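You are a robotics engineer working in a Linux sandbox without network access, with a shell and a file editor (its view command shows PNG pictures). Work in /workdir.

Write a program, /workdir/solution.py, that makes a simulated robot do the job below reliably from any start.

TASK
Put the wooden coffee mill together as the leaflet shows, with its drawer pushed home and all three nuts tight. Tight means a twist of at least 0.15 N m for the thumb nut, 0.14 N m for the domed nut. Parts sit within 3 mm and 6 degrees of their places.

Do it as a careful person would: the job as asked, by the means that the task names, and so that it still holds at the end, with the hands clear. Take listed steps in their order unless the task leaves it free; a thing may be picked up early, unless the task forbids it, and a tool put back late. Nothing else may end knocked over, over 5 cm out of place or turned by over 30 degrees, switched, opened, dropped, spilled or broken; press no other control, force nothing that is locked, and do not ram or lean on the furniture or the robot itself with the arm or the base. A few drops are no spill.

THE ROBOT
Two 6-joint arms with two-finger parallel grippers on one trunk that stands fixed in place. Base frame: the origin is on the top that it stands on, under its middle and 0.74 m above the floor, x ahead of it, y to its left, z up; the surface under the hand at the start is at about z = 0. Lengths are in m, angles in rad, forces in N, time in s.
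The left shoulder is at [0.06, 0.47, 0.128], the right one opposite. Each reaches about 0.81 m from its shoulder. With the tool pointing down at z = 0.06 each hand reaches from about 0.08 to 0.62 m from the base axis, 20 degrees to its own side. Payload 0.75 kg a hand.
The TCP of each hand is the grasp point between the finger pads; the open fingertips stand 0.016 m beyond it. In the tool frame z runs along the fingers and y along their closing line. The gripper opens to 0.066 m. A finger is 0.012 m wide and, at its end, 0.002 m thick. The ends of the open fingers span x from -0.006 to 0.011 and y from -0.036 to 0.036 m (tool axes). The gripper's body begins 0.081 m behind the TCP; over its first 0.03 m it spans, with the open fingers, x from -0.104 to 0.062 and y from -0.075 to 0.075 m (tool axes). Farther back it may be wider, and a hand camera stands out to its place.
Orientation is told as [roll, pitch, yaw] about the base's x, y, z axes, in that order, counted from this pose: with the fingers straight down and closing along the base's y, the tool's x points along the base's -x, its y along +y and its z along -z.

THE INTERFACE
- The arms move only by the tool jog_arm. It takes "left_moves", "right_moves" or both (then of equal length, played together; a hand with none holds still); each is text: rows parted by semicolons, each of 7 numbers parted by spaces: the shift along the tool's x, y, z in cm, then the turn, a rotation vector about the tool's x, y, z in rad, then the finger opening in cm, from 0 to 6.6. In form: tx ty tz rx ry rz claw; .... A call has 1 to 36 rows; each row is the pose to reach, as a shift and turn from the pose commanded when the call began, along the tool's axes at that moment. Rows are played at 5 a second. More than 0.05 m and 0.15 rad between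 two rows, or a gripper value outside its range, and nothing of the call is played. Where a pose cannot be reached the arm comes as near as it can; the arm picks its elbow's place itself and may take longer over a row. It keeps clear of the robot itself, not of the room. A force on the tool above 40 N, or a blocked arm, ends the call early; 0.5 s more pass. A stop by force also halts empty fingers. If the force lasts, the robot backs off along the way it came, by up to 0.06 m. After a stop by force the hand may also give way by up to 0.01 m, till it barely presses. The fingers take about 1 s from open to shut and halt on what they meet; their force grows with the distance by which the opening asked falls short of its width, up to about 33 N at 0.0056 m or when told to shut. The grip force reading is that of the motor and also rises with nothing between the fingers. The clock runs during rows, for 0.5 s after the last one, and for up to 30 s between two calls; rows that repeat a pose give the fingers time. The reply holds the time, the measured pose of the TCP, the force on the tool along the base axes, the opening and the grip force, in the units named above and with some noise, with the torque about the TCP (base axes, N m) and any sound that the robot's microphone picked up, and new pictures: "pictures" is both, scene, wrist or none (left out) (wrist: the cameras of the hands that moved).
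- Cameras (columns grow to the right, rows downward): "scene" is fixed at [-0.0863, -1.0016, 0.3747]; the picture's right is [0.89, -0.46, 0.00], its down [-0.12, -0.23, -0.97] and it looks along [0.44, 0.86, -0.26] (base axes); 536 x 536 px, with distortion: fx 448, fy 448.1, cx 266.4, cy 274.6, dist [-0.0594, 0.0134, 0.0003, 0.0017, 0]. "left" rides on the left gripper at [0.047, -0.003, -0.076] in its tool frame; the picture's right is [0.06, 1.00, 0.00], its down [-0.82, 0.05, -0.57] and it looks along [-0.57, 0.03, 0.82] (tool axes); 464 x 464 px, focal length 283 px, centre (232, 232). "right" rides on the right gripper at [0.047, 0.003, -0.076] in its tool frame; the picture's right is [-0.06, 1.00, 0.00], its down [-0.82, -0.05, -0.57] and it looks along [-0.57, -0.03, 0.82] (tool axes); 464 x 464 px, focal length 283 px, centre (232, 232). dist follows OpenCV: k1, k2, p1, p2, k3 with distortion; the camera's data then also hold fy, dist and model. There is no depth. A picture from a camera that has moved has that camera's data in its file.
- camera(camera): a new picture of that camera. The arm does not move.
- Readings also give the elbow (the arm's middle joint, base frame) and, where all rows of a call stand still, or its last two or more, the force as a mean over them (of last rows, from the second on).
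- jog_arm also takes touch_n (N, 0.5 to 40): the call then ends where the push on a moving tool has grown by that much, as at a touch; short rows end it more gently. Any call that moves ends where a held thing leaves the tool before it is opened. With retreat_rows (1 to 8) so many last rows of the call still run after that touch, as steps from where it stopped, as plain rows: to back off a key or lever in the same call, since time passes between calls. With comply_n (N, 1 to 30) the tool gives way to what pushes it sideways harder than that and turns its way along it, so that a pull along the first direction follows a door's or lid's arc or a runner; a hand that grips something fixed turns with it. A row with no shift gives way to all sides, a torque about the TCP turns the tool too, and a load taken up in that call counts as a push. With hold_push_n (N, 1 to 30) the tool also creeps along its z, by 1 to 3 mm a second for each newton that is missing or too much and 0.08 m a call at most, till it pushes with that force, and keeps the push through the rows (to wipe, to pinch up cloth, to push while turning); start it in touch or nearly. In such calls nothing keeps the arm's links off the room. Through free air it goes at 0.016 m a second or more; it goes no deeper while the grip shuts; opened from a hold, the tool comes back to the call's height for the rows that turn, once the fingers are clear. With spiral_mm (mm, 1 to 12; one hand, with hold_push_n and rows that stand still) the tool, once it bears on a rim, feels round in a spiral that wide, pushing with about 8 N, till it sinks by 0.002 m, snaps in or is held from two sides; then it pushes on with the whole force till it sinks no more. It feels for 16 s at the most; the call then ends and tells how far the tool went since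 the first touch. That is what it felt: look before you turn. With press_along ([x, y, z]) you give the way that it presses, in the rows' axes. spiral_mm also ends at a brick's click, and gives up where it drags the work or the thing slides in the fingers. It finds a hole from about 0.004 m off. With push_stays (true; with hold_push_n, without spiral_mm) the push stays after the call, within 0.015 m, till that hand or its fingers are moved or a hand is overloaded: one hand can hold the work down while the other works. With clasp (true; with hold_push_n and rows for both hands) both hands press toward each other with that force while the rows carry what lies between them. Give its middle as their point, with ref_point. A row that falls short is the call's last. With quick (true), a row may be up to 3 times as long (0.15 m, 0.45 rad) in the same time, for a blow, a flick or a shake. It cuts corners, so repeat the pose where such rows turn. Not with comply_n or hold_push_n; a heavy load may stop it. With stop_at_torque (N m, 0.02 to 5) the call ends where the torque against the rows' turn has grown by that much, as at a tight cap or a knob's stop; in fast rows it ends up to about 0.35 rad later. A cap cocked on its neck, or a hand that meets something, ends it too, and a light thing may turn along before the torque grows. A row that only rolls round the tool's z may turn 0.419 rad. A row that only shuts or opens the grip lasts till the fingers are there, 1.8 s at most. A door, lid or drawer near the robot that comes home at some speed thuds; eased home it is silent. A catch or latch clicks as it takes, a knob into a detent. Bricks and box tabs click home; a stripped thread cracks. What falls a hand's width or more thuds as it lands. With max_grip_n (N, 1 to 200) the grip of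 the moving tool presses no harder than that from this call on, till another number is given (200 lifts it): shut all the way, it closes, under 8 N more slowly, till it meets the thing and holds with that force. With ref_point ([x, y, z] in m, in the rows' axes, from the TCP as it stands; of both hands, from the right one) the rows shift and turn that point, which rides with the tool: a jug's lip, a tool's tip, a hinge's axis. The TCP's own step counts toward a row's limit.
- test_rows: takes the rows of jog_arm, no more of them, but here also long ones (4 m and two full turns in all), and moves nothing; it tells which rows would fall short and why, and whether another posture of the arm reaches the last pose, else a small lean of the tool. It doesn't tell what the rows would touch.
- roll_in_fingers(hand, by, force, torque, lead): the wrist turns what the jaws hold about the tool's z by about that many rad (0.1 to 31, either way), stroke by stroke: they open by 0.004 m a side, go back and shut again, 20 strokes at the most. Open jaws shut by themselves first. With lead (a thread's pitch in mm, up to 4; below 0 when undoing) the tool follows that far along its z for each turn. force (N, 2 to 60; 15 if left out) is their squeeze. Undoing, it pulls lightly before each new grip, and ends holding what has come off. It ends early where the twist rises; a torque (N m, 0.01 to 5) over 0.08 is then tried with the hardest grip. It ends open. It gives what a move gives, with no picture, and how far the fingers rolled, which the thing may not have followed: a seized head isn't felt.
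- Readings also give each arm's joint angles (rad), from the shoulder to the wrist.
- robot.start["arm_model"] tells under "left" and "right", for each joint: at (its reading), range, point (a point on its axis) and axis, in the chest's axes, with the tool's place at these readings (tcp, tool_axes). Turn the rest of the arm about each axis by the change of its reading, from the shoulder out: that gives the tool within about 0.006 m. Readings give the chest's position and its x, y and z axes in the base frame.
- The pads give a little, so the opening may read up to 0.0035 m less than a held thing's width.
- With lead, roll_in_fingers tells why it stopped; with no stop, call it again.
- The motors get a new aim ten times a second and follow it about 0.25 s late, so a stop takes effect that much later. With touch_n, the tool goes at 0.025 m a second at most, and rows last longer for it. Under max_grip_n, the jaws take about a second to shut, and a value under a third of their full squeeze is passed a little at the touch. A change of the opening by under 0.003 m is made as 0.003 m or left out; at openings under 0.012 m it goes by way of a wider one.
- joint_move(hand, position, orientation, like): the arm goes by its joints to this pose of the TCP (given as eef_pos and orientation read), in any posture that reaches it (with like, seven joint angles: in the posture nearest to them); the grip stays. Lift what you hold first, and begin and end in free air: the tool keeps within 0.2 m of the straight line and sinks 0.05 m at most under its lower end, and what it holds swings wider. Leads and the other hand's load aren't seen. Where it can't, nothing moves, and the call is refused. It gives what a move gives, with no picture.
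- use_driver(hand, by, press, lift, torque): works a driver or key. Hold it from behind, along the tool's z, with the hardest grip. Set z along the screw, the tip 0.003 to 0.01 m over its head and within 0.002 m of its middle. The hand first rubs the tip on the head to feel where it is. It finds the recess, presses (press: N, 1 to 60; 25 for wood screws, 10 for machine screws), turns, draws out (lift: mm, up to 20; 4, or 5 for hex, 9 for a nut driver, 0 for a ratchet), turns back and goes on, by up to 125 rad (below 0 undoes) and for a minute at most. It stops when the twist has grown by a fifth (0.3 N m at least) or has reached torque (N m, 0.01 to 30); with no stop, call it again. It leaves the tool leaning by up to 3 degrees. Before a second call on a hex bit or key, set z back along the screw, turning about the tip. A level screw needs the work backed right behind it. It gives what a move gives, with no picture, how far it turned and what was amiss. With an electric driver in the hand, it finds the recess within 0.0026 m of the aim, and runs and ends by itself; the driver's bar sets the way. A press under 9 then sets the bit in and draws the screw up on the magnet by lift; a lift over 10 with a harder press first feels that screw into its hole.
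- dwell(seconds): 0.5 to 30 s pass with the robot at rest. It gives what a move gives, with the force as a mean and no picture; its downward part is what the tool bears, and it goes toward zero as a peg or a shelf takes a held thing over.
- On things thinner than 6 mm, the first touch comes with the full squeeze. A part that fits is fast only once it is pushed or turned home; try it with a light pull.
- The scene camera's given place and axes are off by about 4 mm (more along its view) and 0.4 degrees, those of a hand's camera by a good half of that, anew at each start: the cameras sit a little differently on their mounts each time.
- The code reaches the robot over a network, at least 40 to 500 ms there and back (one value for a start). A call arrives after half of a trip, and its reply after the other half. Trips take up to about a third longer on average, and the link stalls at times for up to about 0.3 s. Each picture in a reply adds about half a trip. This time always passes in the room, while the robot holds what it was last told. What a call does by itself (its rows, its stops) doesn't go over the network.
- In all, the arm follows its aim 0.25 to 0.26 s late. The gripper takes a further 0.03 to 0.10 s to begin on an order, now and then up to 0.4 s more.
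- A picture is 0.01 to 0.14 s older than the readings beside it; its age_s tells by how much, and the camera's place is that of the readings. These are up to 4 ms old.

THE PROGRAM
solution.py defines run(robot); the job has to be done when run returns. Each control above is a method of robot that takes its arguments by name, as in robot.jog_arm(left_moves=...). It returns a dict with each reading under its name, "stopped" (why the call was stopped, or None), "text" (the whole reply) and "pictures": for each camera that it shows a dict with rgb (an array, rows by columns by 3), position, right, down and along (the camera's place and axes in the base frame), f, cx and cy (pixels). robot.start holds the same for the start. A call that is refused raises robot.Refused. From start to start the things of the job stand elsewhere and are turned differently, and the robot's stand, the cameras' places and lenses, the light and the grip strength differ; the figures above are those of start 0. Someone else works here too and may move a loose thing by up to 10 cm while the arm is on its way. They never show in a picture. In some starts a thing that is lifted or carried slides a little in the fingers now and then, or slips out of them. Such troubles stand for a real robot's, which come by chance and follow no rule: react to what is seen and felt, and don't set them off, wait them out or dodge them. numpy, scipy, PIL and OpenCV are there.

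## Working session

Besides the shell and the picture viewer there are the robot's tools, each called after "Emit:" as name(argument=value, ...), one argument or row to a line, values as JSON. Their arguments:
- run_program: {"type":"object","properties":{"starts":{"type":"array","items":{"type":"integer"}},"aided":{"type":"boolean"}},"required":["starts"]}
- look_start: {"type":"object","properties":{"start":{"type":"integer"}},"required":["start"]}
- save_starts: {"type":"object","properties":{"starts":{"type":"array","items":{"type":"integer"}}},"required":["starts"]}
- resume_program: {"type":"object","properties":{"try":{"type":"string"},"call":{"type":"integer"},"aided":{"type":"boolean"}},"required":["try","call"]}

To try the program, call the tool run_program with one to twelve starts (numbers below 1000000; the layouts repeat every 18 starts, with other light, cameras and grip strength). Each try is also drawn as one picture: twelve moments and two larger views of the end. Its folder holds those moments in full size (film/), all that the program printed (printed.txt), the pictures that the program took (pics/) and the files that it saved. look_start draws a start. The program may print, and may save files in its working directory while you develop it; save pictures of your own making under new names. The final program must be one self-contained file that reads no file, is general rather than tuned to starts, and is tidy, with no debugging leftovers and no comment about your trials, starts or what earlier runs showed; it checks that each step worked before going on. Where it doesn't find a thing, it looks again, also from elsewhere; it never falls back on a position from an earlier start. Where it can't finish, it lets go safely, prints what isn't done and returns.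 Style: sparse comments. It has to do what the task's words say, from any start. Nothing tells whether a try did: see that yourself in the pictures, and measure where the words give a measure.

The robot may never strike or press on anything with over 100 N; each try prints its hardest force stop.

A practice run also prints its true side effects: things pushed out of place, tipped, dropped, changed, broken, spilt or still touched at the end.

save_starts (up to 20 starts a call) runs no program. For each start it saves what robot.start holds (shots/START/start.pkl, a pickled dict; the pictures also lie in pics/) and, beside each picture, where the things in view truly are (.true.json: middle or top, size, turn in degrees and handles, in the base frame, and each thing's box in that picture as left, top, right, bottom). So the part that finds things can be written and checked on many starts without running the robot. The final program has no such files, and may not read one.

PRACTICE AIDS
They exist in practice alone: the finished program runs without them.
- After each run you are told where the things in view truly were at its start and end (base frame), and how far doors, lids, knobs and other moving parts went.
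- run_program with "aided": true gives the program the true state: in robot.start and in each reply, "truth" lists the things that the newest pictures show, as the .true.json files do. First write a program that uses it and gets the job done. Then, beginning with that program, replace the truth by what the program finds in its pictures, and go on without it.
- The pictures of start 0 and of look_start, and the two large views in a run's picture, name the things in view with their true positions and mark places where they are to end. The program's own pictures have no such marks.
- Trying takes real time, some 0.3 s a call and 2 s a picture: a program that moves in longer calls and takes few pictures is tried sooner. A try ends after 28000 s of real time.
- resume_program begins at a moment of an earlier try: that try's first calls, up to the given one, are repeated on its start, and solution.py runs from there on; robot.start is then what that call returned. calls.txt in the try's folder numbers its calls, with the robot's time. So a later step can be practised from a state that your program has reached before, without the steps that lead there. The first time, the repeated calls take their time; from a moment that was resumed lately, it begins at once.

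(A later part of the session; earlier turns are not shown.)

```bash
cd /workdir; cat dev/kin.py dev/arm.py dev/dbg.py dev/m5.py
```

```text
class Chain:
    """Kinematics of one arm in the base frame, with the errors found by calibration."""
    USED = [0, 1, 3, 4, 5, 6]
    # One-sigma errors: joint offsets, give under gravity, shift and turn of the foot, and of the camera mount.
    SIGMA = np.r_[0.03, 0.02, 0.03, 0.06, 0.06, 0.06, 0, 0.002, 0.004, 0.02, 0.02, 0,
                  0.008, 0.008, 0.005, 0.006, 0.006, 0, [0.002] * 3, [0.004] * 3]

    def __init__(self, model, chest):
        self.q0 = np.array(model['at'])[self.USED]
        self.lo, self.hi = np.array(model['range'])[self.USED].T
        self.points = np.array(model['point'])[self.USED] + chest
        axes = np.array(model['axis'])[self.USED]
        self.axes = axes / np.linalg.norm(axes, axis=1, keepdims=True)
        self.tool = pose(Rot.from_matrix(np.array(model['tool_axes']).T).as_matrix(), np.array(model['tcp']) + chest)
        self.shoulder = self.points[1]
        self.errors = np.zeros(len(self.SIGMA))

    def links(self, q):
        T, axes, points = np.eye(4), [], []
        for axis, point, angle in zip(self.axes, self.points, q - self.q0):
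            axes.append(T[:3, :3] @ axis)
            points.append(apply(T, point))
            R = rotation(axis * angle)
            T = T @ pose(R, point - R @ point)
        return T @ self.tool, np.array(axes), np.array(points)

    def read(self, q):
        return self.links(q)[0]

    def gravity(self, q):
        T, axes, p = self.links(q)
        centres = np.array([0.3 * p[1] + 0.7 * p[2], *(p[2:5] + p[3:]) / 2, apply(T, (-0.01, 0, -0.1))])
        weights = np.outer([0.8, 0.35, 0.4, 0.12, 0.6], (0, 0, -9.81))
        return np.array([0] + [np.cross(centres[j - 1:] - p[j], weights[j - 1:]).sum(0) @ axes[j] for j in range(1, 6)])

    def true(self, q):
        e = self.errors
        T = self.read(q + e[:6] + e[6:12] * self.gravity(q))
        R = rotation(e[15:18])
        return pose(R, e[12:15] + self.shoulder - R @ self.shoulder) @ T

    def jacobian(self, q, point):
        _, axes, points = self.links(q)
        return np.hstack([np.cross(axes, point - points), axes]).T

    def solve(self, goal, q, forward=None, margin=0.0):
        """Joint readings that put the tool at goal, and whether there are any."""
        forward = forward or self.true
        for _ in range(40):
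            e = difference(goal, forward(q))
            if np.abs(e).max() < 1e-5:
                break
            J = self.jacobian(q, self.read(q)[:3, 3])
            dq = np.linalg.solve(J.T @ J + 1e-5 * np.eye(6), J.T @ e)
            q = np.clip(q + dq * min(1, 0.4 / np.abs(dq).max()), self.lo + margin, self.hi - margin)
        return q, np.abs(e).max() < 2e-4


FRICTION = np.array([0.003, 0.007, 0.006, 0.003, 0.0045, 0.003])
LOAD_FRICTION = np.array([0, 0.0017, 0, 0, 0, 0])
SAG = np.array([0, 0.0032, 0.0021, 0, 0, 0])
RUN_UP = np.array([0.012, 0.012, 0.012, 0.02, 0.015, 0.02])
EASE = (1, 0.78, 0.58, 0.41, 0.27, 0.16, 0.07, 0)
STRETCH = 0.597


class Trouble(Exception):
    """A step went wrong and may be tried again."""


class Arm:
    """One hand: moves in true coordinates, makes up for joint friction and takes pictures."""

    def __init__(self, robot, name):
        self.robot, self.name = robot, name
        self.side = 1 if name == 'left' else -1
        self.chain = Chain(robot.start['arm_model'][name], np.array(robot.start['chest position']))
        camera = robot.start['pictures'][name]
        axes = Rot.from_matrix(np.array([camera['right'], camera['down'], camera['along']]).T).as_matrix()
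        self.given_mount = inv(read_pose(robot.start, name)) @ pose(axes, camera['position'])
        self.opening = OPEN
        self.note(robot.start)
        self.forget()
        self.load, self.grasped = None, None

    @property
    def mount(self):
        return moved(self.given_mount, self.chain.errors[18:])

    @property
    def T(self):
        return self.chain.true(self.q)

    def note(self, reply):
        self.reply = reply
        joints = np.array(reply[self.name + '_joint angles'])[Chain.USED]
        self.q = self.chain.solve(read_pose(reply, self.name), joints, self.chain.read)[0]
        self.width = reply[self.name + '_grip_width']

    def lag(self, q, heading):
        """How far the command has to lie beyond q for joints that arrive with this heading."""
        load = self.chain.gravity(q)
        return heading * (FRICTION + LOAD_FRICTION * np.abs(load)) - SAG * load

    def play(self, aims, **options):
        """Send joint aims as rows; tells whether all were played."""
        origin = inv(self.chain.read(self.aim))
        steps = [origin @ self.chain.read(aim) for aim in aims]
        rows = [' '.join('%.4f' % v for v in np.r_[D[:3, 3] * 100, rotvec(D[:3, :3]), self.opening * 100]) for D in steps]
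        return self.jog(rows, aims[-1], **options)

    def jog(self, rows, aim, **options):
        self.note(self.robot.jog_arm(**{self.name + '_moves': '; '.join(rows)}, **options))
        self.aim = aim
        if not self.reply['stopped'] and 'out of reach' not in self.reply['text']:
            return True
        self.forget()
        if self.load and 'left the tool' in self.reply['text']:
            (part, grip), self.load = self.load, None
            part.T = self.T @ grip
            raise Trouble('the %s slipped out of the fingers' % part.name)
        return False

    def forget(self):
        self.heading, self.goal = np.zeros(6), self.q
        self.aim = self.q + self.lag(self.q, self.heading)

    def reach(self, goal, near=None):
        """Joint angles that put the tool at goal with the elbow still bent, or None."""
        wrist = apply(goal, (0, 0, -0.2)) - self.chain.shoulder
        if norm(wrist) > STRETCH + 0.03:
            return None
        if near is None:
            bearing = np.arctan2(wrist[1], wrist[0])
            twist = wrap(bearing - yaw_of(goal @ pose(DOWN)))
            near = np.array([-self.side * bearing, 0.2, 1.4, 0, 1.55, -self.side * twist])
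        q, ok = self.chain.solve(goal, near, margin=0.06)
        return q if ok and self.stretch(q) < STRETCH else None

    def stretch(self, q):
        return norm(self.chain.links(q)[2][4] - self.chain.shoulder)

    def line(self, goal, step=0.03, start=None):
        """Joint angles along the straight line to goal."""
        q = self.q if start is None else start
        T = self.chain.true(q)
        d = difference(goal, T)
        n = int(np.ceil(max(norm(d[:3]) / step, norm(d[3:]) / min(0.11, 8 * step), 1e-6)))
        path = [q]
        for k in range(1, n + 1):
            q, ok = self.chain.solve(moved(T, d * k / n), q, margin=0.03)
            if not ok:
                raise Trouble('the %s hand cannot reach there' % self.name)
            path.append(q)
        return path

    def sweep(self, a, b, step=0.03):
        """Joint angles evenly between a and b, near enough for one row each."""
        poses = [self.chain.read(q) for q in np.linspace(a, b, 7)]
        d = np.array([difference(A, B) for A, B in zip(poses, poses[1:])])
        rows = 6 * max(np.linalg.norm(d[:, :3], axis=1).max() / step, np.linalg.norm(d[:, 3:], axis=1).max() / 0.11)
        return list(np.linspace(a, b, int(rows) + 2))

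    def follow(self, path, learn=1.0, hold=1, **options):
        """Go along joint angles. In free air, learn takes up that share of what is missed at the end."""
        aims, travel = [], np.zeros(6)
        for a, b in zip(path, path[1:]):
            self.heading = np.clip(self.heading + (b - a) / 0.001, -1, 1)
            travel = np.where((b - a) * travel >= 0, travel, 0) + b - a
            aims.append(b + self.lag(b, self.heading))
        aims = self.sweep(self.aim, aims[0], 0.045)[1:-1] + aims + aims[-1:] * hold
        while aims:
            count = 36 if len(aims) <= 36 else 30
            if not self.play(aims[:count], **options):
                raise Trouble('the %s hand was stopped: %s' % (self.name, self.reply['stopped'] or 'out of reach'))
            aims = aims[count:]
        self.goal = path[-1]
        self.aim = self.aim + learn * (np.abs(travel) > 0.004) * np.clip(self.q - self.goal, -0.01, 0.01)

    def move(self, goal, step=0.03, **options):
        self.follow(self.line(goal, step), **options)

    def go_on(self, goal, step=0.001, learn=0.0, **options):
        """Slowly on to goal from where the last move was meant to end."""
        self.follow(self.line(goal, step, self.goal), learn, **options)

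    def settle(self, goal, tolerance=0.0004, height=0.002, tries=4, back=(0, 0, 0.008)):
        """Come in on goal slowly and with every joint running, as a joint at rest sticks."""
        q = self.line(goal)[-1]
        run_up = self.line(shift(*back) @ goal, start=q)[-1] - q
        J = self.chain.jacobian(q, goal[:3, 3])[:3]
        for j in np.nonzero(np.abs(run_up) < RUN_UP)[0]:
            sign = np.sign(run_up[j]) if abs(run_up[j]) > 0.004 else -1 if J[:2, j] @ (J @ run_up)[:2] > 0 else 1
            run_up[j] = sign * RUN_UP[j]
        for _ in range(tries):
            self.follow(self.sweep(self.q, q + run_up, 0.015) + [q + run_up * s for s in EASE], learn=0.7)
            miss = difference(self.T, goal)
            if norm(miss[:2]) < tolerance and abs(miss[2]) < height:
                break
        return miss

    def relax(self, share=0.5):
        """Take back the push of a command that lies beyond what the tool touches."""
        self.goal = self.q
        self.play([self.q + self.lag(self.q, share * self.heading)] * 2)

    @property
    def twist(self):
        return self.reply[self.name + '_torque'][2]

    def roll(self, angle, step=0.4, **options):
        """Turn the last joint alone; tells whether it went all the way."""
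        for part in np.diff(np.linspace(0, angle, int(abs(angle) / step / 34) + 2)):
            shares = np.linspace(0, 1, int(abs(part) / step) + 2)[1:]
            rows = ['0 0 0 0 0 %.4f %.4f' % (s * part, self.opening * 100) for s in [*shares, 1]]
            if not self.jog(rows, self.aim + np.eye(6)[5] * part, **options):
                return False
        return True

    def grip(self, opening):
        self.opening = opening
        if not self.play([self.aim] * 2):
            self.play([self.aim] * 2)

    def look(self):
        reply = self.robot.camera(camera=self.name)
        if self.name + '_eef_pos' in reply:
            self.note(reply)
        view = View(reply['pictures'][self.name], self.T @ self.mount)
        view.q, view.width, view.tool = self.q, self.width, self.T
        view.cover(finger_areas(self.width), inv(self.mount))
        return view

    def aimed(self, target, yaw, tilt, distance):
        """The tool pose from which the camera looks at target, tilt away from straight down."""
        T = tool_pose((0, 0, 0), yaw, tilt - CAMERA_TILT)
        camera = T @ self.mount
        return shift(*(np.array(target) - distance * camera[:3, 2] - camera[:3, 3])) @ T

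    def bearing(self, p):
        return np.arctan2(*(np.array(p[:2]) - self.chain.shoulder[:2])[::-1])


class Calibration:
    """Finds both arms' errors from sightings of things that stand upright at a known height."""

    def __init__(self, arms):
        self.arms, self.sightings, self.marks, self.fingers = arms, [], [], {}
        self.covariance = np.eye(len(Chain.SIGMA) * len(arms))

    def new_mark(self, T):
        self.marks.append(T)
        return len(self.marks) - 1

    def camera_jacobian(self, arm, q, point):
        """How the errors, in sigmas, move what the camera sees at point."""
        J = arm.chain.jacobian(q, point)
        tool = arm.chain.true(q)
        blocks = [J, J * arm.chain.gravity(q)]
        for R, pivot in ((np.eye(3), arm.chain.shoulder), (tool[:3, :3], (tool @ arm.mount)[:3, 3])):
            blocks.append(np.block([[R, np.cross(R.T, point - pivot).T], [np.zeros((3, 3)), R]]))
        return np.hstack(blocks) * Chain.SIGMA

    def doubt(self, arm, q, point):
        n, k = len(Chain.SIGMA), self.arms.index(arm)
        J = self.camera_jacobian(arm, q, point)
        return J @ self.covariance[k * n:k * n + n, k * n:k * n + n] @ J.T

    def add(self, arm, view, found, mark):
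        floor = np.diag(np.r_[[0.0003] * 3, [0.002] * 3] ** 2)
        weight = np.linalg.cholesky(np.linalg.inv(4 * found.covariance + floor)).T
        self.sightings.append((arm, view.q, inv(view.T) @ found.T, weight, mark))

    def solve(self):
        n = len(Chain.SIGMA)
        first = n * len(self.arms)
        size = first + 3 * len(self.marks)
        scale = np.maximum(Chain.SIGMA, 1e-9)
        for _ in range(4):
            H = np.diag(np.r_[np.ones(first), np.ones(size - first) * 1e-2])
            g = np.r_[np.concatenate([arm.chain.errors / scale for arm in self.arms]), np.zeros(size - first)]
            for k, arm in enumerate(self.arms):
                if arm.name in self.fingers:
                    offset, weight = self.fingers[arm.name]
                    J, part = weight * Chain.SIGMA[18:], slice(k * n + 18, k * n + n)
                    H[part, part] += J.T @ J
                    g[part] += J.T @ weight @ (arm.chain.errors[18:] - offset)
            self.misfit = []
            for arm, q, seen, weight, mark in self.sightings:
                T, k = arm.chain.true(q) @ arm.mount @ seen, self.arms.index(arm)
                r = weight @ difference(T, self.marks[mark])
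                J = np.zeros((6, size))
                J[:, k * n:k * n + n] = weight @ self.camera_jacobian(arm, q, T[:3, 3])
                J[:, first + 3 * mark:first + 3 * mark + 3] = -weight[:, [0, 1, 5]]
                self.misfit.append(norm(r))
                trust = 1 if _ < 2 else 1 / (1 + (norm(r) / 5) ** 2)
                H += trust * J.T @ J
                g += trust * J.T @ r
            step = -np.linalg.solve(H, g)
            for k, arm in enumerate(self.arms):
                arm.chain.errors = arm.chain.errors + step[k * n:k * n + n] * Chain.SIGMA
            for m, (x, y, turn) in enumerate(step[first:].reshape(-1, 3)):
                self.marks[m] = moved(self.marks[m], np.array([x, y, 0, 0, 0, turn]))
        self.covariance = np.linalg.inv(H)[:first, :first]


import pickle, time, base64, zlib, traceback
from PIL import Image
np.set_printoptions(precision=4,suppress=True,linewidth=200)
import builtins
def print(*a,**k):
    with open('out.txt','a') as f: builtins.print(*a,**k,file=f)
LOG=[]; VIEWS=[]; TAG=['']; SHOWN=[]; SPY=[]
def note(*a,show=None):
    if show:
        v,items=show; SHOWN.append((v.i,[(next((c.__name__ for c in Part.__subclasses__() if c.shape is s),None),T) for s,T in items],v.T,a[0]))
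        a=a+('<%d v%d>'%(len(SHOWN)-1,v.i),)
    print('[%d]'%SPY[0].n,*a)
class Spy:
    def __init__(s, robot, n=0): s._r=robot; s.start=robot.start; s.Refused=robot.Refused; s.n=n; s.last=robot.start; SPY.append(s)
    def __getattr__(s,k):
        f=getattr(s._r,k)
        def g(**kw):
            a=f(**kw); s.n+=1
            if 'truth' in a: s.last=a
            extra=[l for l in a['text'].split('\n') if not l.startswith(('left_','right_','time_s','chest','truth'))and 'allow a turn' not in l and 'stops so far' not in l]
            if (extra and k!='camera') or a['stopped']: print('  [%d] %s NOTE'%(s.n,k), '|'.join(extra or [a['stopped']]).replace('; the commanded pose is now the measured one',''))
            LOG.append((k,kw,{x:y for x,y in a.items() if x!='pictures'}))
            return a
        return g
def truth(reply):
    T={}
    for t in reply.get('truth') or []: T[t['name'] if t['name'] not in T else t['name']+'2']=t
    return T
def tpose(t): return spin(np.radians(t['yaw']), (t['centre'][0],t['centre'][1],t['foot_top_z'][0]))
NAMES={'drawer':'grounds drawer','burr ring':'burr ring','burr shaft':'burr shaft','hopper':'brass hopper','bridge':'shaft bridge','thumb nut':'thumb nut','collar':'notched collar','crank':'mill crank','domed nut':'domed nut','box':'mill box'}
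def tell(*names):
    T=truth(SPY[0].last); b=T.get('mill box'); out=[]
    for n,t in T.items():
        if any(x in n for x in names):
            if n=='mill box' or not b: out.append('%s %s %d/%d'%(n,t['centre'][:2],t['yaw'],t['tilt']))
            else: out.append('%s %s %d/%d'%(n,(apply(inv(tpose(b)),t['centre'])*1000).round().astype(int),t['yaw']-b['yaw'],t['tilt']))
    if out: print('   TRUTH','; '.join(out))
_look=Arm.look
def look(self,*a,**k):
    v=_look(self,*a,**k); v.i=len(VIEWS)
    VIEWS.append(dict(n=self.name,tag=TAG[0],call=self.robot.n,rgb=v.rgb,f=v.f,q=v.q,width=v.width,T=v.T,tool=v.tool,mount=self.mount,truth=self.robot.last.get('truth'),load=self.load and (type(self.load[0]).__name__,self.load[1])))
    return v
Arm.look=look
STATES={}
def plain(o): return {k:v for k,v in vars(o).items() if isinstance(v,(np.ndarray,float,int,bool,str,type(None),np.floating)) and k!='points'}
def snapshot(job,name):
    parts=[job.box]+job.steps
    s=dict(call=SPY[0].n,job=plain(job),unseen=dict(job.unseen),parts=[plain(p) for p in parts],cov=job.calibration.covariance,
           start={k:SPY[0].start[k] for k in ('arm_model','chest position')},
           arms={n:(plain(a),a.chain.errors,a.load and (parts.index(a.load[0]),a.load[1])) for n,a in job.arms.items()})
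    STATES[name]=pickle.dumps(s); print('== STATE',name,'call',SPY[0].n,'t',SPY[0].last.get('time_s'))
def begin(robot):
    if 'RESUME' not in globals(): return Job(Spy(robot))
    s=pickle.loads(zlib.decompress(base64.b64decode(RESUME))); spy=Spy(robot,s['call'])
    spy.start=dict(robot.start,**s['start']); cam=dict(right=(1,0,0),down=(0,1,0),along=(0,0,1),position=(0,0,0)); spy.start['pictures']=dict(left=cam,right=cam)
    job=Job(spy); parts=[job.box]+job.steps; vars(job).update(s['job']); job.unseen=s['unseen']; job.calibration.covariance=s['cov']
    for p,d in zip(parts,s['parts']): vars(p).update(d)
    for n,(d,e,l) in s['arms'].items():
        a=job.arms[n]; vars(a).update(d); a.chain.errors=e; a.load=l and (parts[l[0]],l[1])
    r=spy.dwell(seconds=0.5)
    for a in job.arms.values():
        q=a.q; a.note(r); a.aim=a.aim+a.q-q; a.goal=a.q
        if np.abs(a.q-q).max()>0.01: print('resumed off',a.name,a.q-q); assert np.abs(a.q-q).max()<0.04
    return job
def dump(**more): pickle.dump(dict(start=SPY[0].start,log=LOG,views=VIEWS,shown=SHOWN,states=STATES,**more), open('log.pkl','wb'))
def run(robot):
    job=begin(robot)
    try: main(job,SPY[0])
    except Exception: print(traceback.format_exc())
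    finally: dump(box=job.box.T)
def main(job,robot):
    if job.box.T is None: job.prepare(); snapshot(job,'cal')
    for k,part in enumerate(job.steps):
        if k<getattr(job,'done',0): continue
        job.complete(part); job.done=k+1
        snapshot(job,'done%d'%k)
    for arm in job.arms.values(): job.park(arm)
    tell('')
```

```bash
cd /workdir; cat dev/cell.py; cat dev/tools2.py dev/ed.py dev/check.py
```

```text
FIXED = [drum(48, 0, 45), drum(35, 45, 105), drum(22, 105, 160, -15), drum(22, 160, 220, -45), drum(22, 220, 300, -85),
         prism(150, 260, 0, 60, 625, -390), prism(150, 260, 60, 130, 650, -390), prism(150, 260, 130, 270, 685, -390)]
UNSEEN = {'left': prism(140, 160, 0, 138, 320, 270), 'right': prism(140, 160, 0, 60, 320, -330)}
FLOOR = 0.024
MARGIN = 0.015
FOUND = 0.42
MIDDLE = spin(-np.pi / 2, (0.245, -0.04, 0))
SIDES = {'left': (0.32, 0.24), 'right': (0.32, -0.33)}
BOX_VIEWS = ((0, 0.85, 0.3), (0.7, 0.65, 0.26), (1.4, 0.6, 0.24), (0, 0.45, 0.22), (-0.7, 0.65, 0.24),
             (-1.3, 0.6, 0.23), (-0.8, 1.1, 0.25), (0, 1.2, 0.27), (0.6, 1.1, 0.26), (0, 0.7, 0.2))
TABLE_VIEWS = ((0, 0.06, 0, 0.35), (0, -0.06, 0, 0.35), (0.04, 0, 0.8, 0.6), (-0.04, 0, 1.5, 0.5))


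def upright(T, z):
    return spin(yaw_of(T), (T[0, 3], T[1, 3], z))


def best(fits):
    return max(fits, key=lambda f: f.score)


class Cell:
    """The two arms, what stands where, and clear ways between."""

    def __init__(self, robot):
        self.left, self.right = Arm(robot, 'left'), Arm(robot, 'right')
        self.arms = {'left': self.left, 'right': self.right}
        self.calibration = Calibration([self.left, self.right])
        self.box, self.drawer, self.shaft, self.crank = Box(), Drawer(), Shaft(), Crank()
        self.steps = [self.drawer, Ring(), self.shaft, Hopper(), Bridge(), ThumbNut(0.05), ThumbNut(-0.05),
                      Collar(), self.crank, DomedNut()]
        self.unseen = dict(UNSEEN)

    def standing(self, skip=()):
        held = [arm.load[0] for arm in self.arms.values() if arm.load]
        return [p for p in [self.box] + self.steps if p.T is not None and p not in held and p not in skip]

    def room(self, points, skip=()):
        """Least distance from points to anything that stands about."""
        centre = (points.min(0) + points.max(0)) / 2
        radius = norm(points.max(0) - centre)
        least = 0.04
        things = [(np.eye(4), FIXED + list(self.unseen.values()))] + [(inv(p.T), p.solids) for p in self.standing(skip)]
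        for T, solids in things:
            near = [s for s in solids if distance(apply(T, [centre]), s)[0] < radius + least]
            if near:
                local = apply(T, points)
                least = min(least, *(distance(local, s).min() for s in near))
        return least

    def clear(self, arm, q):
        if q is None:
            return False
        points = hand_points(arm.opening if not arm.load else arm.width)
        if arm.load:
            points = np.vstack([points, apply(arm.load[1], arm.load[0].points)])
        points = apply(arm.chain.true(q), points)
        return min(self.room(points), points[:, 2].min() - FLOOR) > MARGIN

    def route(self, arm, goal, step=0.03):
        """Joint angles up, across and down to goal, no higher than needed."""
        def rise(way):
            T = shift(z=0.015) @ arm.chain.true(way[-1])
            inward = np.r_[(arm.chain.shoulder - T[:3, 3])[:2], 0]
            for back in (0, 0.015, 0.03, 0.05):
                q = arm.reach(shift(*inward * back) @ T, way[-1])
                if q is not None and T[2, 3] < 0.45:
                    return way.append(q)
            raise Trouble('the %s hand finds no clear way' % arm.name)

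        end = arm.reach(goal, arm.q if norm(difference(goal, arm.T)[3:]) < 0.5 else None)
        end = arm.reach(goal) if end is None else end
        if end is None:
            raise Trouble('the %s hand cannot reach there' % arm.name)
        ways = [arm.q], [end]
        for way in ways:
            while not self.clear(arm, way[-1]):
                rise(way)
        while True:
            across = arm.sweep(ways[0][-1], ways[1][-1], step)
            if all(self.clear(arm, q) for q in across[1:-1]):
                return ways[0][:-1] + across + ways[1][-2::-1]
            rise(min(ways, key=lambda way: arm.chain.true(way[-1])[2, 3]))

    def travel(self, arm, goal, **options):
        arm.follow(self.route(arm, goal), **options)

    def park(self, arm):
        """Out of the other hand's way, with the box in view."""
        arm.opening = OPEN
        goal = tool_pose((0.3, 0.3 * arm.side, 0.25), -1.7 * arm.side, 0.2)
        if norm(difference(goal, arm.T)) > 0.03:
            self.travel(arm, goal)

    def look_from(self, arm, goal):
        self.travel(arm, goal, hold=2)
        return arm.look()

    def look_at(self, arm, target, yaw, tilt, away):
        """A picture of target from about that direction, or None if the arm cannot get there."""
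        for more in (0, 0.15, 0.3, 0.45):
            goal = arm.aimed(target, yaw, tilt + more, away + 0.08 * more)
            if self.clear(arm, arm.reach(goal)):
                return self.look_from(arm, goal)
        return None


class Sight(Cell):
    """Finds the box and the parts in the hand cameras' pictures."""

    def around(self, T, skip=()):
        """Shapes near T that may hide a part of it."""
        things = [(p.shape, p.T) for p in self.standing(skip) if norm(p.T[:2, 3] - T[:2, 3]) < 0.16]
        return things + [(arm.load[0].shape, arm.T @ arm.load[1]) for arm in self.arms.values()
                         if arm.load and arm.load[0] not in skip]

    def calibrate(self, arm):
        """Learn the arm's errors from views of the box and of its own fingers."""
        cal, B, count = self.calibration, MIDDLE if self.box.T is None else self.box.T, 0
        for turn, tilt, away in BOX_VIEWS:
            centre = B[:3, 3] + (0, 0, 0.1)
            view = self.look_at(arm, centre, arm.bearing(centre) - arm.side * turn, tilt, away)
            if view is None:
                continue
            doubt = cal.doubt(arm, view.q, B[:3, 3])
            if not cal.marks:
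                places = search([view], Box.shape, B, 0.13, np.radians(np.arange(-75, 76, 7.5)), keep=5)
                spread = spread_of(doubt + np.diag([0.003, 0.003, 0, 0, 0, 0.06]) ** 2)
            else:
                radius = 3 * np.sqrt(doubt[0, 0] + doubt[1, 1]) + 0.005
                places = search([view], Box.shape, B, min(radius, 0.07), (-0.1, 0, 0.1) if radius > 0.03 else (0,), keep=3)
                spread = spread_of(4 * doubt + np.diag([0.003, 0.003, 0.003, 0.02, 0.02, 0.03]) ** 2)
            found = best(fit([view], Box.shape, T, spread, reaches=(8, 6, 4, 2.5)) for _, T in places)
            found = fit([view], Box.shape, found.T, freedom(found.T, (10, 10, 10), (5, 5, 5)), reaches=(3, 2.5))
            if found.score < 0.5:
                note('cal missed', arm.name, turn, tilt, '%.2f' % found.score, show=(view, [(Box.shape, found.T)]))
                continue
            if not cal.marks:
                cal.new_mark(upright(found.T, 0))
            cal.add(arm, view, found, 0)
            cal.solve()
            B = self.box.T = cal.marks[0]
            count += 1
        if count < 3:
            raise Trouble('the %s camera does not find the box' % arm.name)
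        self.sight_fingers(arm)
        self.box.T = cal.marks[0]
        note('cal', arm.name, count, 'views, misfit %.1f' % max(cal.misfit))

    def sight_fingers(self, arm):
        offsets, weights = [], []
        for yaw, lean in ((-0.5, -0.2), (-1.2, -0.3), (0.2, -0.4)):
            self.travel(arm, tool_pose((0.3, 0.3 * arm.side, 0.22), yaw * arm.side, lean))
            for opening in (0.025, OPEN):
                arm.grip(opening)
                view = arm.look()
                view.T, view.covered = np.eye(4), np.zeros_like(view.covered)
                T = inv(arm.mount)
                spread = about(freedom(T, (1.5, 1.2, 1.8), (0.2, 0.2, 0.2)), T, np.zeros(3))
                starts = [T @ shift(x, y) for x in (0, -0.002, 0.002) for y in (0, -0.002, 0.002)]
                found = best(fit([view], finger_edges(arm.width), S, spread, reaches=(8, 6, 4, 2.5), prior=T) for S in starts)
                change = np.block([[-np.eye(3), -np.cross(found.T[:3, 3], np.eye(3)).T], [np.zeros((3, 3)), -np.eye(3)]])
                change = np.kron(np.eye(2), arm.mount[:3, :3]) @ change
                covariance = 4 * change @ found.covariance @ change.T + np.diag([0.0002] * 3 + [0.002] * 3) ** 2
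                note('fingers', arm.name, '%.2f' % found.score, (difference(inv(found.T), arm.mount) * 1000).round(1))
                if found.score > 0.7:
                    offsets.append(difference(inv(found.T), arm.given_mount))
                    weights.append(np.linalg.inv(covariance))
            if len(offsets) > 1:
                break
        if offsets:
            weight = sum(weights)
            offset = np.linalg.solve(weight, sum(w @ o for w, o in zip(weights, offsets)))
            self.calibration.fingers[arm.name] = offset, np.linalg.cholesky(weight).T
            self.calibration.solve()

    def match(self, view, part, T, slack=0.003, others=()):
        """The part fitted near T in one view; its score counts the mark too."""
        slack *= 1000
        found = fit([view], part.shape, T, freedom(T, (slack, slack, 1.2), (0.3, 0.3, 5 if part.period else 0)), others, (5, 3, 2.5))
        if part.mark and found.count:
            mark = fit([view], part.mark, found.T, freedom(T, (0.2, 0.2, 0), (0, 0, 0)), [(part.shape, found.T), *others], (2.5,))
            if mark.count > 5:
                found.score = 0.65 * found.score + 0.35 * mark.score
        return found

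    def candidates(self, views, part, place, radius, heights):
        """Likely poses of a part that stands upright, as (score, pose) pairs."""
        turns = part.turns(np.radians(7.5 if part.period > 2 else 30))
        found = []
        for z in heights:
            for _, T in search(views, part.shape, shift(place[0], place[1], z), radius, turns, keep=6, detail=60):
                fits = [self.match(view, part, T) for view in views]
                counts, scores = np.array([(f.count, f.score) for f in fits]).T
                shares = np.where(counts > 0.4 * counts.max(), counts / max(counts.max(), 1), 0)
                weights = shares * scores ** 4 + 1e-9
                T = upright(moved(T, weights @ [difference(f.T, T) for f in fits] / weights.sum()), z)
                if not any(part.overlaps(T, p, p.T) or p.overlaps(p.T, part, T) for p in self.standing([part])):
                    found.append(((shares @ scores + 0.15) / (shares.sum() + 0.5), T))
        return sorted(found, key=lambda f: -f[0])[:5]

    def survey(self, arm, parts, place, radius, heights=None):
        """Look over the table round place and share out what is seen among the parts."""
        arm.opening = OPEN
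        views = [self.look_at(arm, (place[0] + x, place[1] + y * arm.side, BOARD), -turn * arm.side, tilt, 0.3)
                 for x, y, turn, tilt in TABLE_VIEWS]
        views = [view for view in views if view]
        for part in parts:
            part.T = None
        if not views:
            return
        choices = [(0.0, [])]
        for part in parts:
            found = self.candidates(views, part, place, radius, heights or [part.rest])
            if not heights and (not found or found[0][0] < FOUND):
                found += self.candidates(views, part, place, radius, {BOARD, 0.0} - {part.rest})
            note('survey', part.name, *['%.2f' % s for s, _ in found])
            choices += [(total + score - FOUND, taken + [(part, T)]) for total, taken in choices for score, T in found
                        if score > FOUND and not any(part.overlaps(T, p, U) or p.overlaps(U, part, T)
                                                     or p is part or norm((T - U)[:2, 3]) < 0.015 for p, U in taken)]
            choices = sorted(choices, key=lambda c: -c[0])[:40]
        for part, T in choices[0][1]:
            part.T = T

    def sight_box(self, view, B=None):
        """The box as this view shows it; B is a pose seen a moment ago, to be corrected only a little."""
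        others = self.around(self.box.T, [self.box])
        found = None
        if B is not None:
            found = fit([view], Box.shape, B, freedom(B, (0.5, 0.5, 0.4), (0.1, 0.1, 0.2)), others, (3, 2.5))
        if not found or found.score < 0.55:
            B = self.box.T
            found = fit([view], Box.shape, B, freedom(B, (4, 4, 1), (0.3, 0.3, 2)), others, (12, 6, 4, 2.5))
        if found.score < 0.55:
            found = best([found, self.seek_box(view, 0.02, np.radians(np.arange(-9, 10, 3)))])
        note('box', '%.2f' % found.score, found.count, (difference(found.T, self.box.T) * 1000).round(1)[[0, 1, 2, 5]], show=(view, [(Box.shape, found.T)] + others))
        if found.score < 0.45 or found.count < 60:
            raise Trouble('the box is not where it was')
        self.move_box(found.T)
        return found.T

    def seek_box(self, view, radius, turns):
        B = self.box.T
        mounted = [(p.shape, inv(B) @ p.T) for p in self.steps if p.mounted]
        held = [(arm.load[0].shape, arm.T @ arm.load[1]) for arm in self.arms.values() if arm.load]
        mill = total([Box.shape] + [shape.at(T) for shape, T in mounted])
        return best(fit([view], Box.shape, T, freedom(T, (3, 3, 1), (0.3, 0.3, 3)), held + [(s, T @ X) for s, X in mounted], (6, 4, 2.5))
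                    for _, T in search([view], mill, B, radius, turns))

    def find_box(self, arm):
        """Look for the box from farther off, wherever it may have got to."""
        centre = self.box.T[:3, 3] + (0, 0, 0.06 if arm.load else 0.1)
        for turn in (0, 0.7, -0.7):
            view = self.look_at(arm, centre, arm.bearing(centre) + turn, 0.8, 0.3)
            if view:
                found = self.seek_box(view, 0.12, np.radians(np.arange(-45, 46, 7.5)))
                note('find box', '%.2f' % found.score, found.count, (difference(found.T, self.box.T) * 1000).round(1)[[0, 1, 2, 5]], show=(view, [(Box.shape, found.T)]))
                if found.score > 0.5:
                    return self.move_box(found.T)
        raise Trouble('the box is not to be seen')

    def move_box(self, T):
        T = upright(T, 0)
        for part in self.steps:
            if part.mounted:
                part.T = T @ inv(self.box.T) @ part.T
        self.box.T = T

    def sight_part(self, view, part):
        """A loose part's pose, corrected from a close view."""
        turns = {0: (0,), np.pi / 2: np.radians(np.arange(-45, 45, 10))}.get(part.period, (-0.1, 0, 0.1))
        others = self.around(part.T, [part])
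        found = best(self.match(view, part, T, others=others) for _, T in search([view], part.shape, part.T, 0.012, turns, keep=6))
        note('refind', part.name, '%.2f' % found.score, (difference(found.T, part.T) * 1000).round(1)[[0, 1, 2, 5]], show=(view, [(part.shape, found.T)]))
        if found.score < FOUND:
            raise Trouble('the %s is not where it was' % part.name)
        return found.T

    def sight_load(self, arm, view):
        """Correct the pose of the part in the hand, which may have slid in the fingers."""
        part, pads = arm.load[0], shift(0.002, 0, 0.011)

        def near(T, shifts, turns):
            spread = about(freedom(view.tool, shifts, np.multiply(turns, (1, 1, part.period > 0))), T, (view.tool @ pads)[:3, 3])
            return fit([view], part.shape, T, spread, reaches=(8, 6, 4, 2.5))

        found = near(view.tool @ arm.grasped[-1], (1.2, 0.7, 0.8), (1.2, 2, 3))
        slides = [(0, z, roll, pitch) for z in (0, 0.004, 0.008) for roll, pitch in ((0, 0), (0.06, 0), (-0.06, 0), (0, 0.13), (0, -0.13))]
        slides += [(x, z, 0, 0) for x in (-0.004, 0.004) for z in (0, 0.005)]
        starts = [pads @ pose(rotation((roll, pitch, 0)), (x, 0, z)) @ inv(pads) @ arm.grasped[0] for x, z, roll, pitch in slides]
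        slid = best(near(view.tool @ T, (2.5, 0.7, 2.5), (2, 6, 4)) for T in starts + [arm.load[1]])
        note('load', '%.2f/%.2f' % (found.score, slid.score), found.count, (difference(inv(view.tool) @ found.T, arm.grasped[0]) * 1000).round(1), (difference(inv(view.tool) @ slid.T, arm.grasped[0]) * 1000).round(1) if slid.score > found.score + 0.03 else '', show=(view, [(part.shape, found.T)]))
        if slid.score > found.score + 0.05:
            found = slid
            arm.grasped.append(inv(view.tool) @ found.T)
        arm.load = part, inv(view.tool) @ found.T
        return found.score

import pickle, glob, json, sys
from PIL import Image
for _f in ('geo','vis','parts','kin','arm','cell','job'): exec(open(f'/workdir/dev/{_f}.py').read())
_t=open('/workdir/dev/tools.py').read(); exec(_t[_t.index('np.set_print'):])
def load(run): return pickle.load(open(sorted(glob.glob(f'/workdir/runs/{run}*/log.pkl'))[-1],'rb'))
def mk(d,i):
    r=d['views'][i]; v=View(dict(rgb=r['rgb'],f=r['f'],cx=232,cy=232),r['T']); v.cover(finger_areas(r['width']),inv(r['mount'])); v.i=i
    v.tool,v.q,v.width=r['tool'],r['q'],r['width']; return v
def note(*a,**k): print(*a)
def edit(name,*pairs):
    p=f'/workdir/dev/{name}.py'; s=open(p).read()
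    for pair in pairs:
        if len(pair)==3:
            a,b,new=pair; i=s.index(a); j=s.index(b,i+1) if b else len(s); s=s[:i]+new+s[j:]
        else:
            assert s.count(pair[0])>=1, pair[0]
            s=s.replace(*pair)
    open(p,'w').write(s)
import symtable,builtins,sys
src=open('/workdir/solution.py').read(); top=symtable.symtable(src,'solution.py','exec')
known={"RESUME"}|{s.get_name() for s in top.get_symbols() if s.is_assigned() or s.is_imported() or s.is_namespace()}|set(dir(builtins))
def walk(t):
    for s in t.get_symbols():
        if s.is_referenced() and s.is_global() and s.get_name() not in known: print('UNDEFINED',s.get_name(),'in',t.get_name())
    for c in t.get_children(): walk(c)
walk(top); exec(compile(src,'solution.py','exec'),{'__name__':'x'}); print('ok',src.count('\n'),'lines')
```

```bash
cd /workdir; export OMP_NUM_THREADS=1; ls runs | tail -12; ls runs/031_start29; cat dev/k6.py; ./o 031_start29 | tail -42 | cut -c1-220
```

```text
025_start24
025_start26
025_start27
025_start28
025_start35
026_start22
027_start22
028_start22
029_start22
030_start22
031_start23
031_start29
calls.txt
film
film.png
log.pkl
out.txt
pics
printed.txt
solution.py
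exec(open('/workdir/dev/tools2.py').read())
d=load(sys.argv[1]); a,b=int(sys.argv[2]),int(sys.argv[3])
for n in range(a,b):
    k,kw,r=d['log'][n-1]
    if k=='camera': continue
    t=truth(r) if r.get('truth') else {}
    rows=kw.get('right_moves','').split(';')
    print(n,len(rows),rows[-1].split()[-2:],kw.get('stop_at_torque',''),'STOP' if r['stopped'] else '','q6 %.2f'%r['right_joint angles'][6],'w',r['right_grip_width'],'tz',r['right_torque'][2],'fz',r['right_ft_force'][2],'z',r['right_eef_pos'][2],[(t[x]['yaw']) for x in (sys.argv[4],'mill crank','mill box') if x in t],r['left_ft_force'])
[391] key -1 0.74 44
 TRUTH burr shaft [ 0 2 117] -87/0
[391] plan collar cost 0.07 yaw [-26. 73.] lean 0.0
[401] closed [-0.8 0.3 -0.1] width 0.0336 28.3
[403] load 0.76/0.77 191 [ 0.2 -0. -0.2 -2.9 -2.8 0.7]
[405] load 0.78/0.78 192 [ 0.4 -0. -0.5 0.9 6.5 1.6]
[407] load 0.85/0.87 192 [ 0.4 -0. -0.3 -1.1 6.6 1.3]
[420] sunk to -1.4 [ 0. 0.6 17.8 -14.4 6. ]
[424] seated collar 0.83 199 [ 0.1 0.6 -1.5 1.8 0.5 7.5]
 TRUTH mill box [0.274, -0.038] -76/0; notched collar [ 0 1 154] 90/0
[426] key -1 0.79 27
 TRUTH burr shaft [ 0 2 117] -89/0
[426] plan crank cost 0.86 yaw [ 95. 103.] lean 0.0
[437] closed [-0.6 -0.4 0.7] width 0.0206 27.9
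[439] load 0.86/0.87 230 [ -1. -0. 0.4 -1.2 -42.7 -7.6]
[441] load 0.84/0.85 232 [ -0.5 0.1 -0.2 -7.4 -29.4 -9.2]
[443] load 0.82/0.82 233 [ -0.2 0. -0.5 -6. -11. -5.2]
[452] sunk to -0.7 [-0.8 0.1 19.3 -8.1 5.1]
[456] seated crank 0.86 255 [ -0.4 -0. 7.1 206.5 52.8 5.1]
[456] NOT SEATED
 TRUTH mill box [0.274, -0.038] -76/0; mill crank [ 47 1 176] 0/12
[458] bar 1.3 0 [-1.6 0.9 0.6 5.3 -1.7 1.3]
[458] plan domed nut cost 0.00 yaw [30. 58.] lean 0.0
[468] closed [-0.8 -0.6 -0.3] width 0.0209 27.9
[470] load 0.82/0.82 133 [ 0.3 -0. 0.1 4.6 -3.7 0. ]
[472] load 0.78/0.79 129 [ 0.5 0.1 -0.1 -0.9 8.8 -0. ]
[474] load 0.79/0.79 130 [ 0.3 -0.1 0.1 5.1 -1.9 -0. ]
[480] sunk to 5.0 [ -0.1 0.4 26.4 -11.4 0.8]
 [521] jog_arm NOTE stopped in row 20 (right hand): the torque grew by the amount asked
[522] run down, left -13.8
 TRUTH mill box [0.274, -0.039] -76/0; mill crank [-40 -17 177] 203/1; domed nut [ -1 0 179] 137/1
[531] tighten 0.22 False 0.0206 0.2 q6 0.38
[541] tighten 0.2 False 0.0206 0.16 q6 0.39
 [548] jog_arm NOTE stopped in row 6 (right hand): the torque grew by the amount asked
[548] tighten 0.18 True 0.0209 0.01 q6 0.22
[552] seated domed nut 0.81 185 [ -0.5 0.7 0.7 -10.1 -5. -0.1]
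 TRUTH mill box [0.274, -0.04] -76/0; domed nut [ -2 0 178] 91/1
[556] crank at -156 0.72 182
 TRUTH mill crank [-41 -17 178] 203/1
[570] crank at 0 0.84 184
 TRUTH mill crank [ 43 1 178] 0/0
 TRUTH mill box [0.274, -0.04] -76/0; grounds drawer [ -1 -20 31] 0/0; burr ring [-1 1 92] -61/0; burr shaft [ 0 0 117] -99/0; brass hopper [ -1 1 116] -58/0; shaft bridge [ -1 1 138] 0/0; notched collar [ 0 1 154] 75/0;
```

```bash
cd /workdir; export OMP_NUM_THREADS=1; python3 dev/k6.py 031_start29 480 572 'domed nut' | awk '{print}' | cut -c1-150 | grep -v "^\S* [0-9]* \['0.0000'\|^\S* 2 " ; cat runs/031_start29/printed.txt | tail -30; tail -5 runs/031_start29/calls.txt | cut -c1-200
```

```text
480 6 ['-0.0002', '0.0000']   q6 0.14 w 0.0209 tz -0.05 fz 10.2 z 0.1907 [-59.0, -76.0, -76.0] [-0.3, -0.1, 0.4]
482 12 ['2.7106', '0.0000'] 0.1  q6 2.85 w 0.0206 tz 0.02 fz 0.4 z 0.1911 [145.0, 170.0, -76.0] [-2.1, 0.4, 1.2]
485 16 ['-5.6947', '4.0000']   q6 -2.85 w 0.0396 tz 0.01 fz 3.0 z 0.1919 [145.0, 170.0, -76.0] [-0.4, 0.1, 0.2]
487 10 ['-0.0043', '4.0000']   q6 -2.84 w 0.0396 tz 0.0 fz 3.6 z 0.1876 [145.0, 170.0, -76.0] [-0.7, 0.5, 1.2]
488 10 ['-0.0014', '4.0000']   q6 -2.84 w 0.0396 tz -0.03 fz 4.7 z 0.1866 [145.0, 170.0, -76.0] [0.3, 0.2, 0.6]
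491 24 ['5.6926', '0.0000'] 0.1  q6 2.85 w 0.0206 tz 0.07 fz -0.5 z 0.1841 [-179.0, 127.0, -76.0] [-0.4, 0.7, 0.2]
493 16 ['-5.6959', '3.1000']   q6 -2.84 w 0.0307 tz -0.03 fz -2.1 z 0.185 [-177.0, 126.0, -76.0] [-0.1, 0.5, 0.7]
495 24 ['5.6915', '0.0000'] 0.1  q6 2.84 w 0.0206 tz 0.05 fz -0.9 z 0.1851 [-143.0, 126.0, -76.0] [-0.3, 0.7, -0.3]
497 16 ['-5.6923', '3.1000']   q6 -2.84 w 0.0307 tz -0.04 fz 2.2 z 0.1875 [-142.0, 126.0, -76.0] [0.5, 1.2, 0.0]
499 24 ['5.6916', '0.0000'] 0.1  q6 2.84 w 0.0206 tz 0.02 fz 0.4 z 0.1873 [-107.0, 126.0, -76.0] [-0.3, 0.1, 0.0]
501 16 ['-5.6933', '3.1000']   q6 -2.85 w 0.0307 tz 0.0 fz 1.3 z 0.1872 [-105.0, 126.0, -76.0] [0.7, 1.0, 0.5]
503 24 ['5.6963', '0.0000'] 0.1  q6 2.84 w 0.0209 tz 0.05 fz 1.9 z 0.187 [-71.0, 126.0, -76.0] [0.4, 0.9, 0.6]
505 16 ['-5.6945', '3.1000']   q6 -2.85 w 0.031 tz 0.01 fz -0.7 z 0.187 [-69.0, 126.0, -76.0] [0.9, 0.4, -0.2]
507 9 ['1.8337', '0.0000'] 0.1  q6 -1.02 w 0.0209 tz 0.02 fz 0.8 z 0.1869 [-174.0, 127.0, -76.0] [-0.5, 0.3, -0.1]
508 26 ['1.9323', '0.0000'] 0.1  q6 0.92 w 0.0209 tz 0.08 fz -1.8 z 0.187 [75.0, 126.0, -76.0] [0.3, 0.7, 0.2]
509 26 ['1.9323', '0.0000'] 0.1  q6 2.85 w 0.0209 tz 0.07 fz 0.2 z 0.1865 [-36.0, 127.0, -76.0] [0.9, 0.1, -1.2]
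511 16 ['-5.7016', '3.1000']   q6 -2.85 w 0.0307 tz -0.02 fz -3.2 z 0.1888 [-35.0, 127.0, -76.0] [-1.0, 0.4, 0.3]
513 25 ['1.8987', '0.0000'] 0.1  q6 -0.96 w 0.0204 tz 0.04 fz -1.0 z 0.1887 [-143.0, 127.0, -76.0] [0.7, 0.1, 0.7]
514 25 ['1.8987', '0.0000'] 0.1  q6 0.94 w 0.0204 tz 0.05 fz 3.6 z 0.1886 [108.0, 127.0, -76.0] [0.1, -0.3, 0.6]
515 25 ['1.8987', '0.0000'] 0.1  q6 2.84 w 0.0204 tz 0.06 fz 1.0 z 0.1885 [0.0, 127.0, -76.0] [1.1, -0.1, 0.6]
517 16 ['-5.6949', '3.1000']   q6 -2.84 w 0.0314 tz -0.05 fz 2.2 z 0.1883 [0.0, 127.0, -76.0] [-0.5, 0.6, -0.3]
519 25 ['1.8983', '0.0000'] 0.1  q6 -0.95 w 0.0204 tz 0.0 fz -0.6 z 0.1888 [-108.0, 127.0, -76.0] [0.3, -0.6, -0.1]
520 25 ['1.8983', '0.0000'] 0.1  q6 0.94 w 0.0204 tz 0.06 fz 0.5 z 0.1878 [143.0, 127.0, -76.0] [-0.5, 0.3, 0.6]
521 25 ['1.8983', '0.0000'] 0.1 STOP q6 2.46 w 0.0206 tz -0.03 fz 9.7 z 0.1877 [61.0, 127.0, -76.0] [-1.3, -0.2, 0.8]
523 15 ['-5.3053', '4.0000']   q6 -2.85 w 0.0396 tz 0.0 fz -4.7 z 0.1875 [61.0, 127.0, -76.0] [-0.3, 0.0, 0.3]
525 10 ['-0.0063', '4.0000']   q6 -2.85 w 0.0396 tz -0.06 fz -0.9 z 0.1802 [61.0, 127.0, -76.0] [-0.7, 0.0, 0.7]
526 11 ['0.0022', '4.0000']   q6 -2.85 w 0.0396 tz -0.04 fz 4.2 z 0.1877 [61.0, 127.0, -76.0] [-0.6, -0.1, -0.5]
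527 10 ['0.0006', '4.0000']   q6 -2.85 w 0.0396 tz -0.07 fz 4.3 z 0.1848 [61.0, 127.0, -76.0] [-0.3, 0.4, 0.7]
528 11 ['0.0034', '4.0000']   q6 -2.85 w 0.0396 tz -0.02 fz 4.8 z 0.1855 [61.0, 127.0, -76.0] [-0.5, -0.1, 0.1]
531 8 ['0.4000', '0.0000'] 0.22  q6 -2.47 w 0.0206 tz 0.2 fz 1.0 z 0.1853 [42.0, 125.0, -76.0] [1.0, 0.1, 0.0]
535 10 ['-0.0046', '4.0000']   q6 -2.84 w 0.0396 tz 0.01 fz 1.9 z 0.1865 [43.0, 126.0, -76.0] [0.2, -0.7, -0.1]
536 10 ['-0.0007', '4.0000']   q6 -2.84 w 0.0396 tz -0.04 fz 3.8 z 0.1875 [43.0, 126.0, -76.0] [0.3, -0.5, 0.2]
537 10 ['-0.0014', '4.0000']   q6 -2.84 w 0.0396 tz -0.02 fz 2.9 z 0.1847 [43.0, 126.0, -76.0] [0.2, -0.8, -0.5]
538 11 ['0.0014', '4.0000']   q6 -2.85 w 0.0396 tz -0.03 fz 3.3 z 0.1876 [43.0, 126.0, -76.0] [-0.2, 0.4, -0.3]
541 8 ['0.4000', '0.0000'] 0.2  q6 -2.46 w 0.0206 tz 0.16 fz -4.5 z 0.1881 [22.0, 125.0, -76.0] [0.3, 0.6, 0.5]
543 3 ['-0.4033', '4.0000']   q6 -2.85 w 0.0396 tz -0.07 fz 3.5 z 0.187 [23.0, 126.0, -76.0] [0.4, 0.9, -0.1]
545 10 ['-0.0071', '4.0000']   q6 -2.85 w 0.0396 tz -0.01 fz 4.6 z 0.1865 [23.0, 126.0, -76.0] [0.1, -0.2, 0.3]
548 8 ['0.4000', '0.0000'] 0.18 STOP q6 -2.63 w 0.0209 tz 0.01 fz 7.4 z 0.1865 [15.0, 127.0, -76.0] [-1.7, -0.1, 1.0]
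550 6 ['-0.0074', '3.1000']   q6 -2.64 w 0.031 tz -0.02 fz -5.2 z 0.2079 [15.0, 127.0, -76.0] [-1.0, 0.6, 0.8]
553 1 []   q6 -2.64 w 0.066 tz -0.04 fz -1.1 z 0.2078 [15.0, 127.0, -76.0] [4.2, -7.9, -3.3]
554 1 []   q6 -2.64 w 0.066 tz -0.01 fz -1.5 z 0.2076 [15.0, 127.0, -76.0] [0.2, -0.6, -6.2]
555 28 ['2.6894', '6.6000']   q6 0.05 w 0.066 tz 0.05 fz 3.6 z 0.2477 [15.0, 127.0, -76.0] [1.5, -1.1, -3.6]
557 6 ['0.0154', '4.0000']   q6 0.06 w 0.0398 tz 0.03 fz 4.6 z 0.2247 [15.0, 127.0, -76.0] [1.3, 0.2, -3.0]
558 6 ['-1.8345', '4.0000']   q6 -1.77 w 0.0398 tz -0.04 fz 2.7 z 0.2215 [15.0, 127.0, -76.0] [1.5, 0.1, -2.0]
560 11 ['-0.0085', '4.0000']   q6 -1.77 w 0.0398 tz -0.04 fz 4.2 z 0.1794 [15.0, 127.0, -76.0] [2.1, -1.3, -2.7]
561 11 ['0.0036', '4.0000']   q6 -1.77 w 0.0398 tz 0.0 fz 1.3 z 0.1833 [15.0, 127.0, -76.0] [2.6, -1.6, -0.7]
562 11 ['0.0001', '4.0000']   q6 -1.77 w 0.0398 tz -0.02 fz 4.5 z 0.1846 [15.0, 127.0, -76.0] [1.9, -0.8, -0.4]
563 11 ['-0.0027', '4.0000']   q6 -1.77 w 0.0398 tz -0.02 fz 2.6 z 0.1862 [15.0, 127.0, -76.0] [1.9, -1.3, -1.6]
566 31 ['3.5562', '0.0000'] 0.12  q6 1.78 w 0.0209 tz 0.03 fz -1.7 z 0.1859 [171.0, -76.0, -76.0] [1.9, -1.2, 0.2]
568 6 ['-0.0074', '4.0000']   q6 1.77 w 0.0398 tz 0.03 fz -5.7 z 0.2126 [171.0, -76.0, -76.0] [1.9, -0.9, 0.6]
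569 19 ['-1.7206', '6.6000']   q6 0.07 w 0.0658 tz -0.01 fz 4.0 z 0.2482 [171.0, -76.0, -76.0] [1.6, -0.8, -0.3]
571 9 ['-0.5911', '6.6000']   q6 -1.16 w 0.0658 tz -0.06 fz 3.2 z 0.2488 [171.0, -76.0, -76.0] [1.1, -0.9, -0.2]
567 1346.8 s jog_arm
568 1348.8 s jog_arm
569 1353.6 s jog_arm
570 1353.9 s camera
571 1357.3 s jog_arm
```

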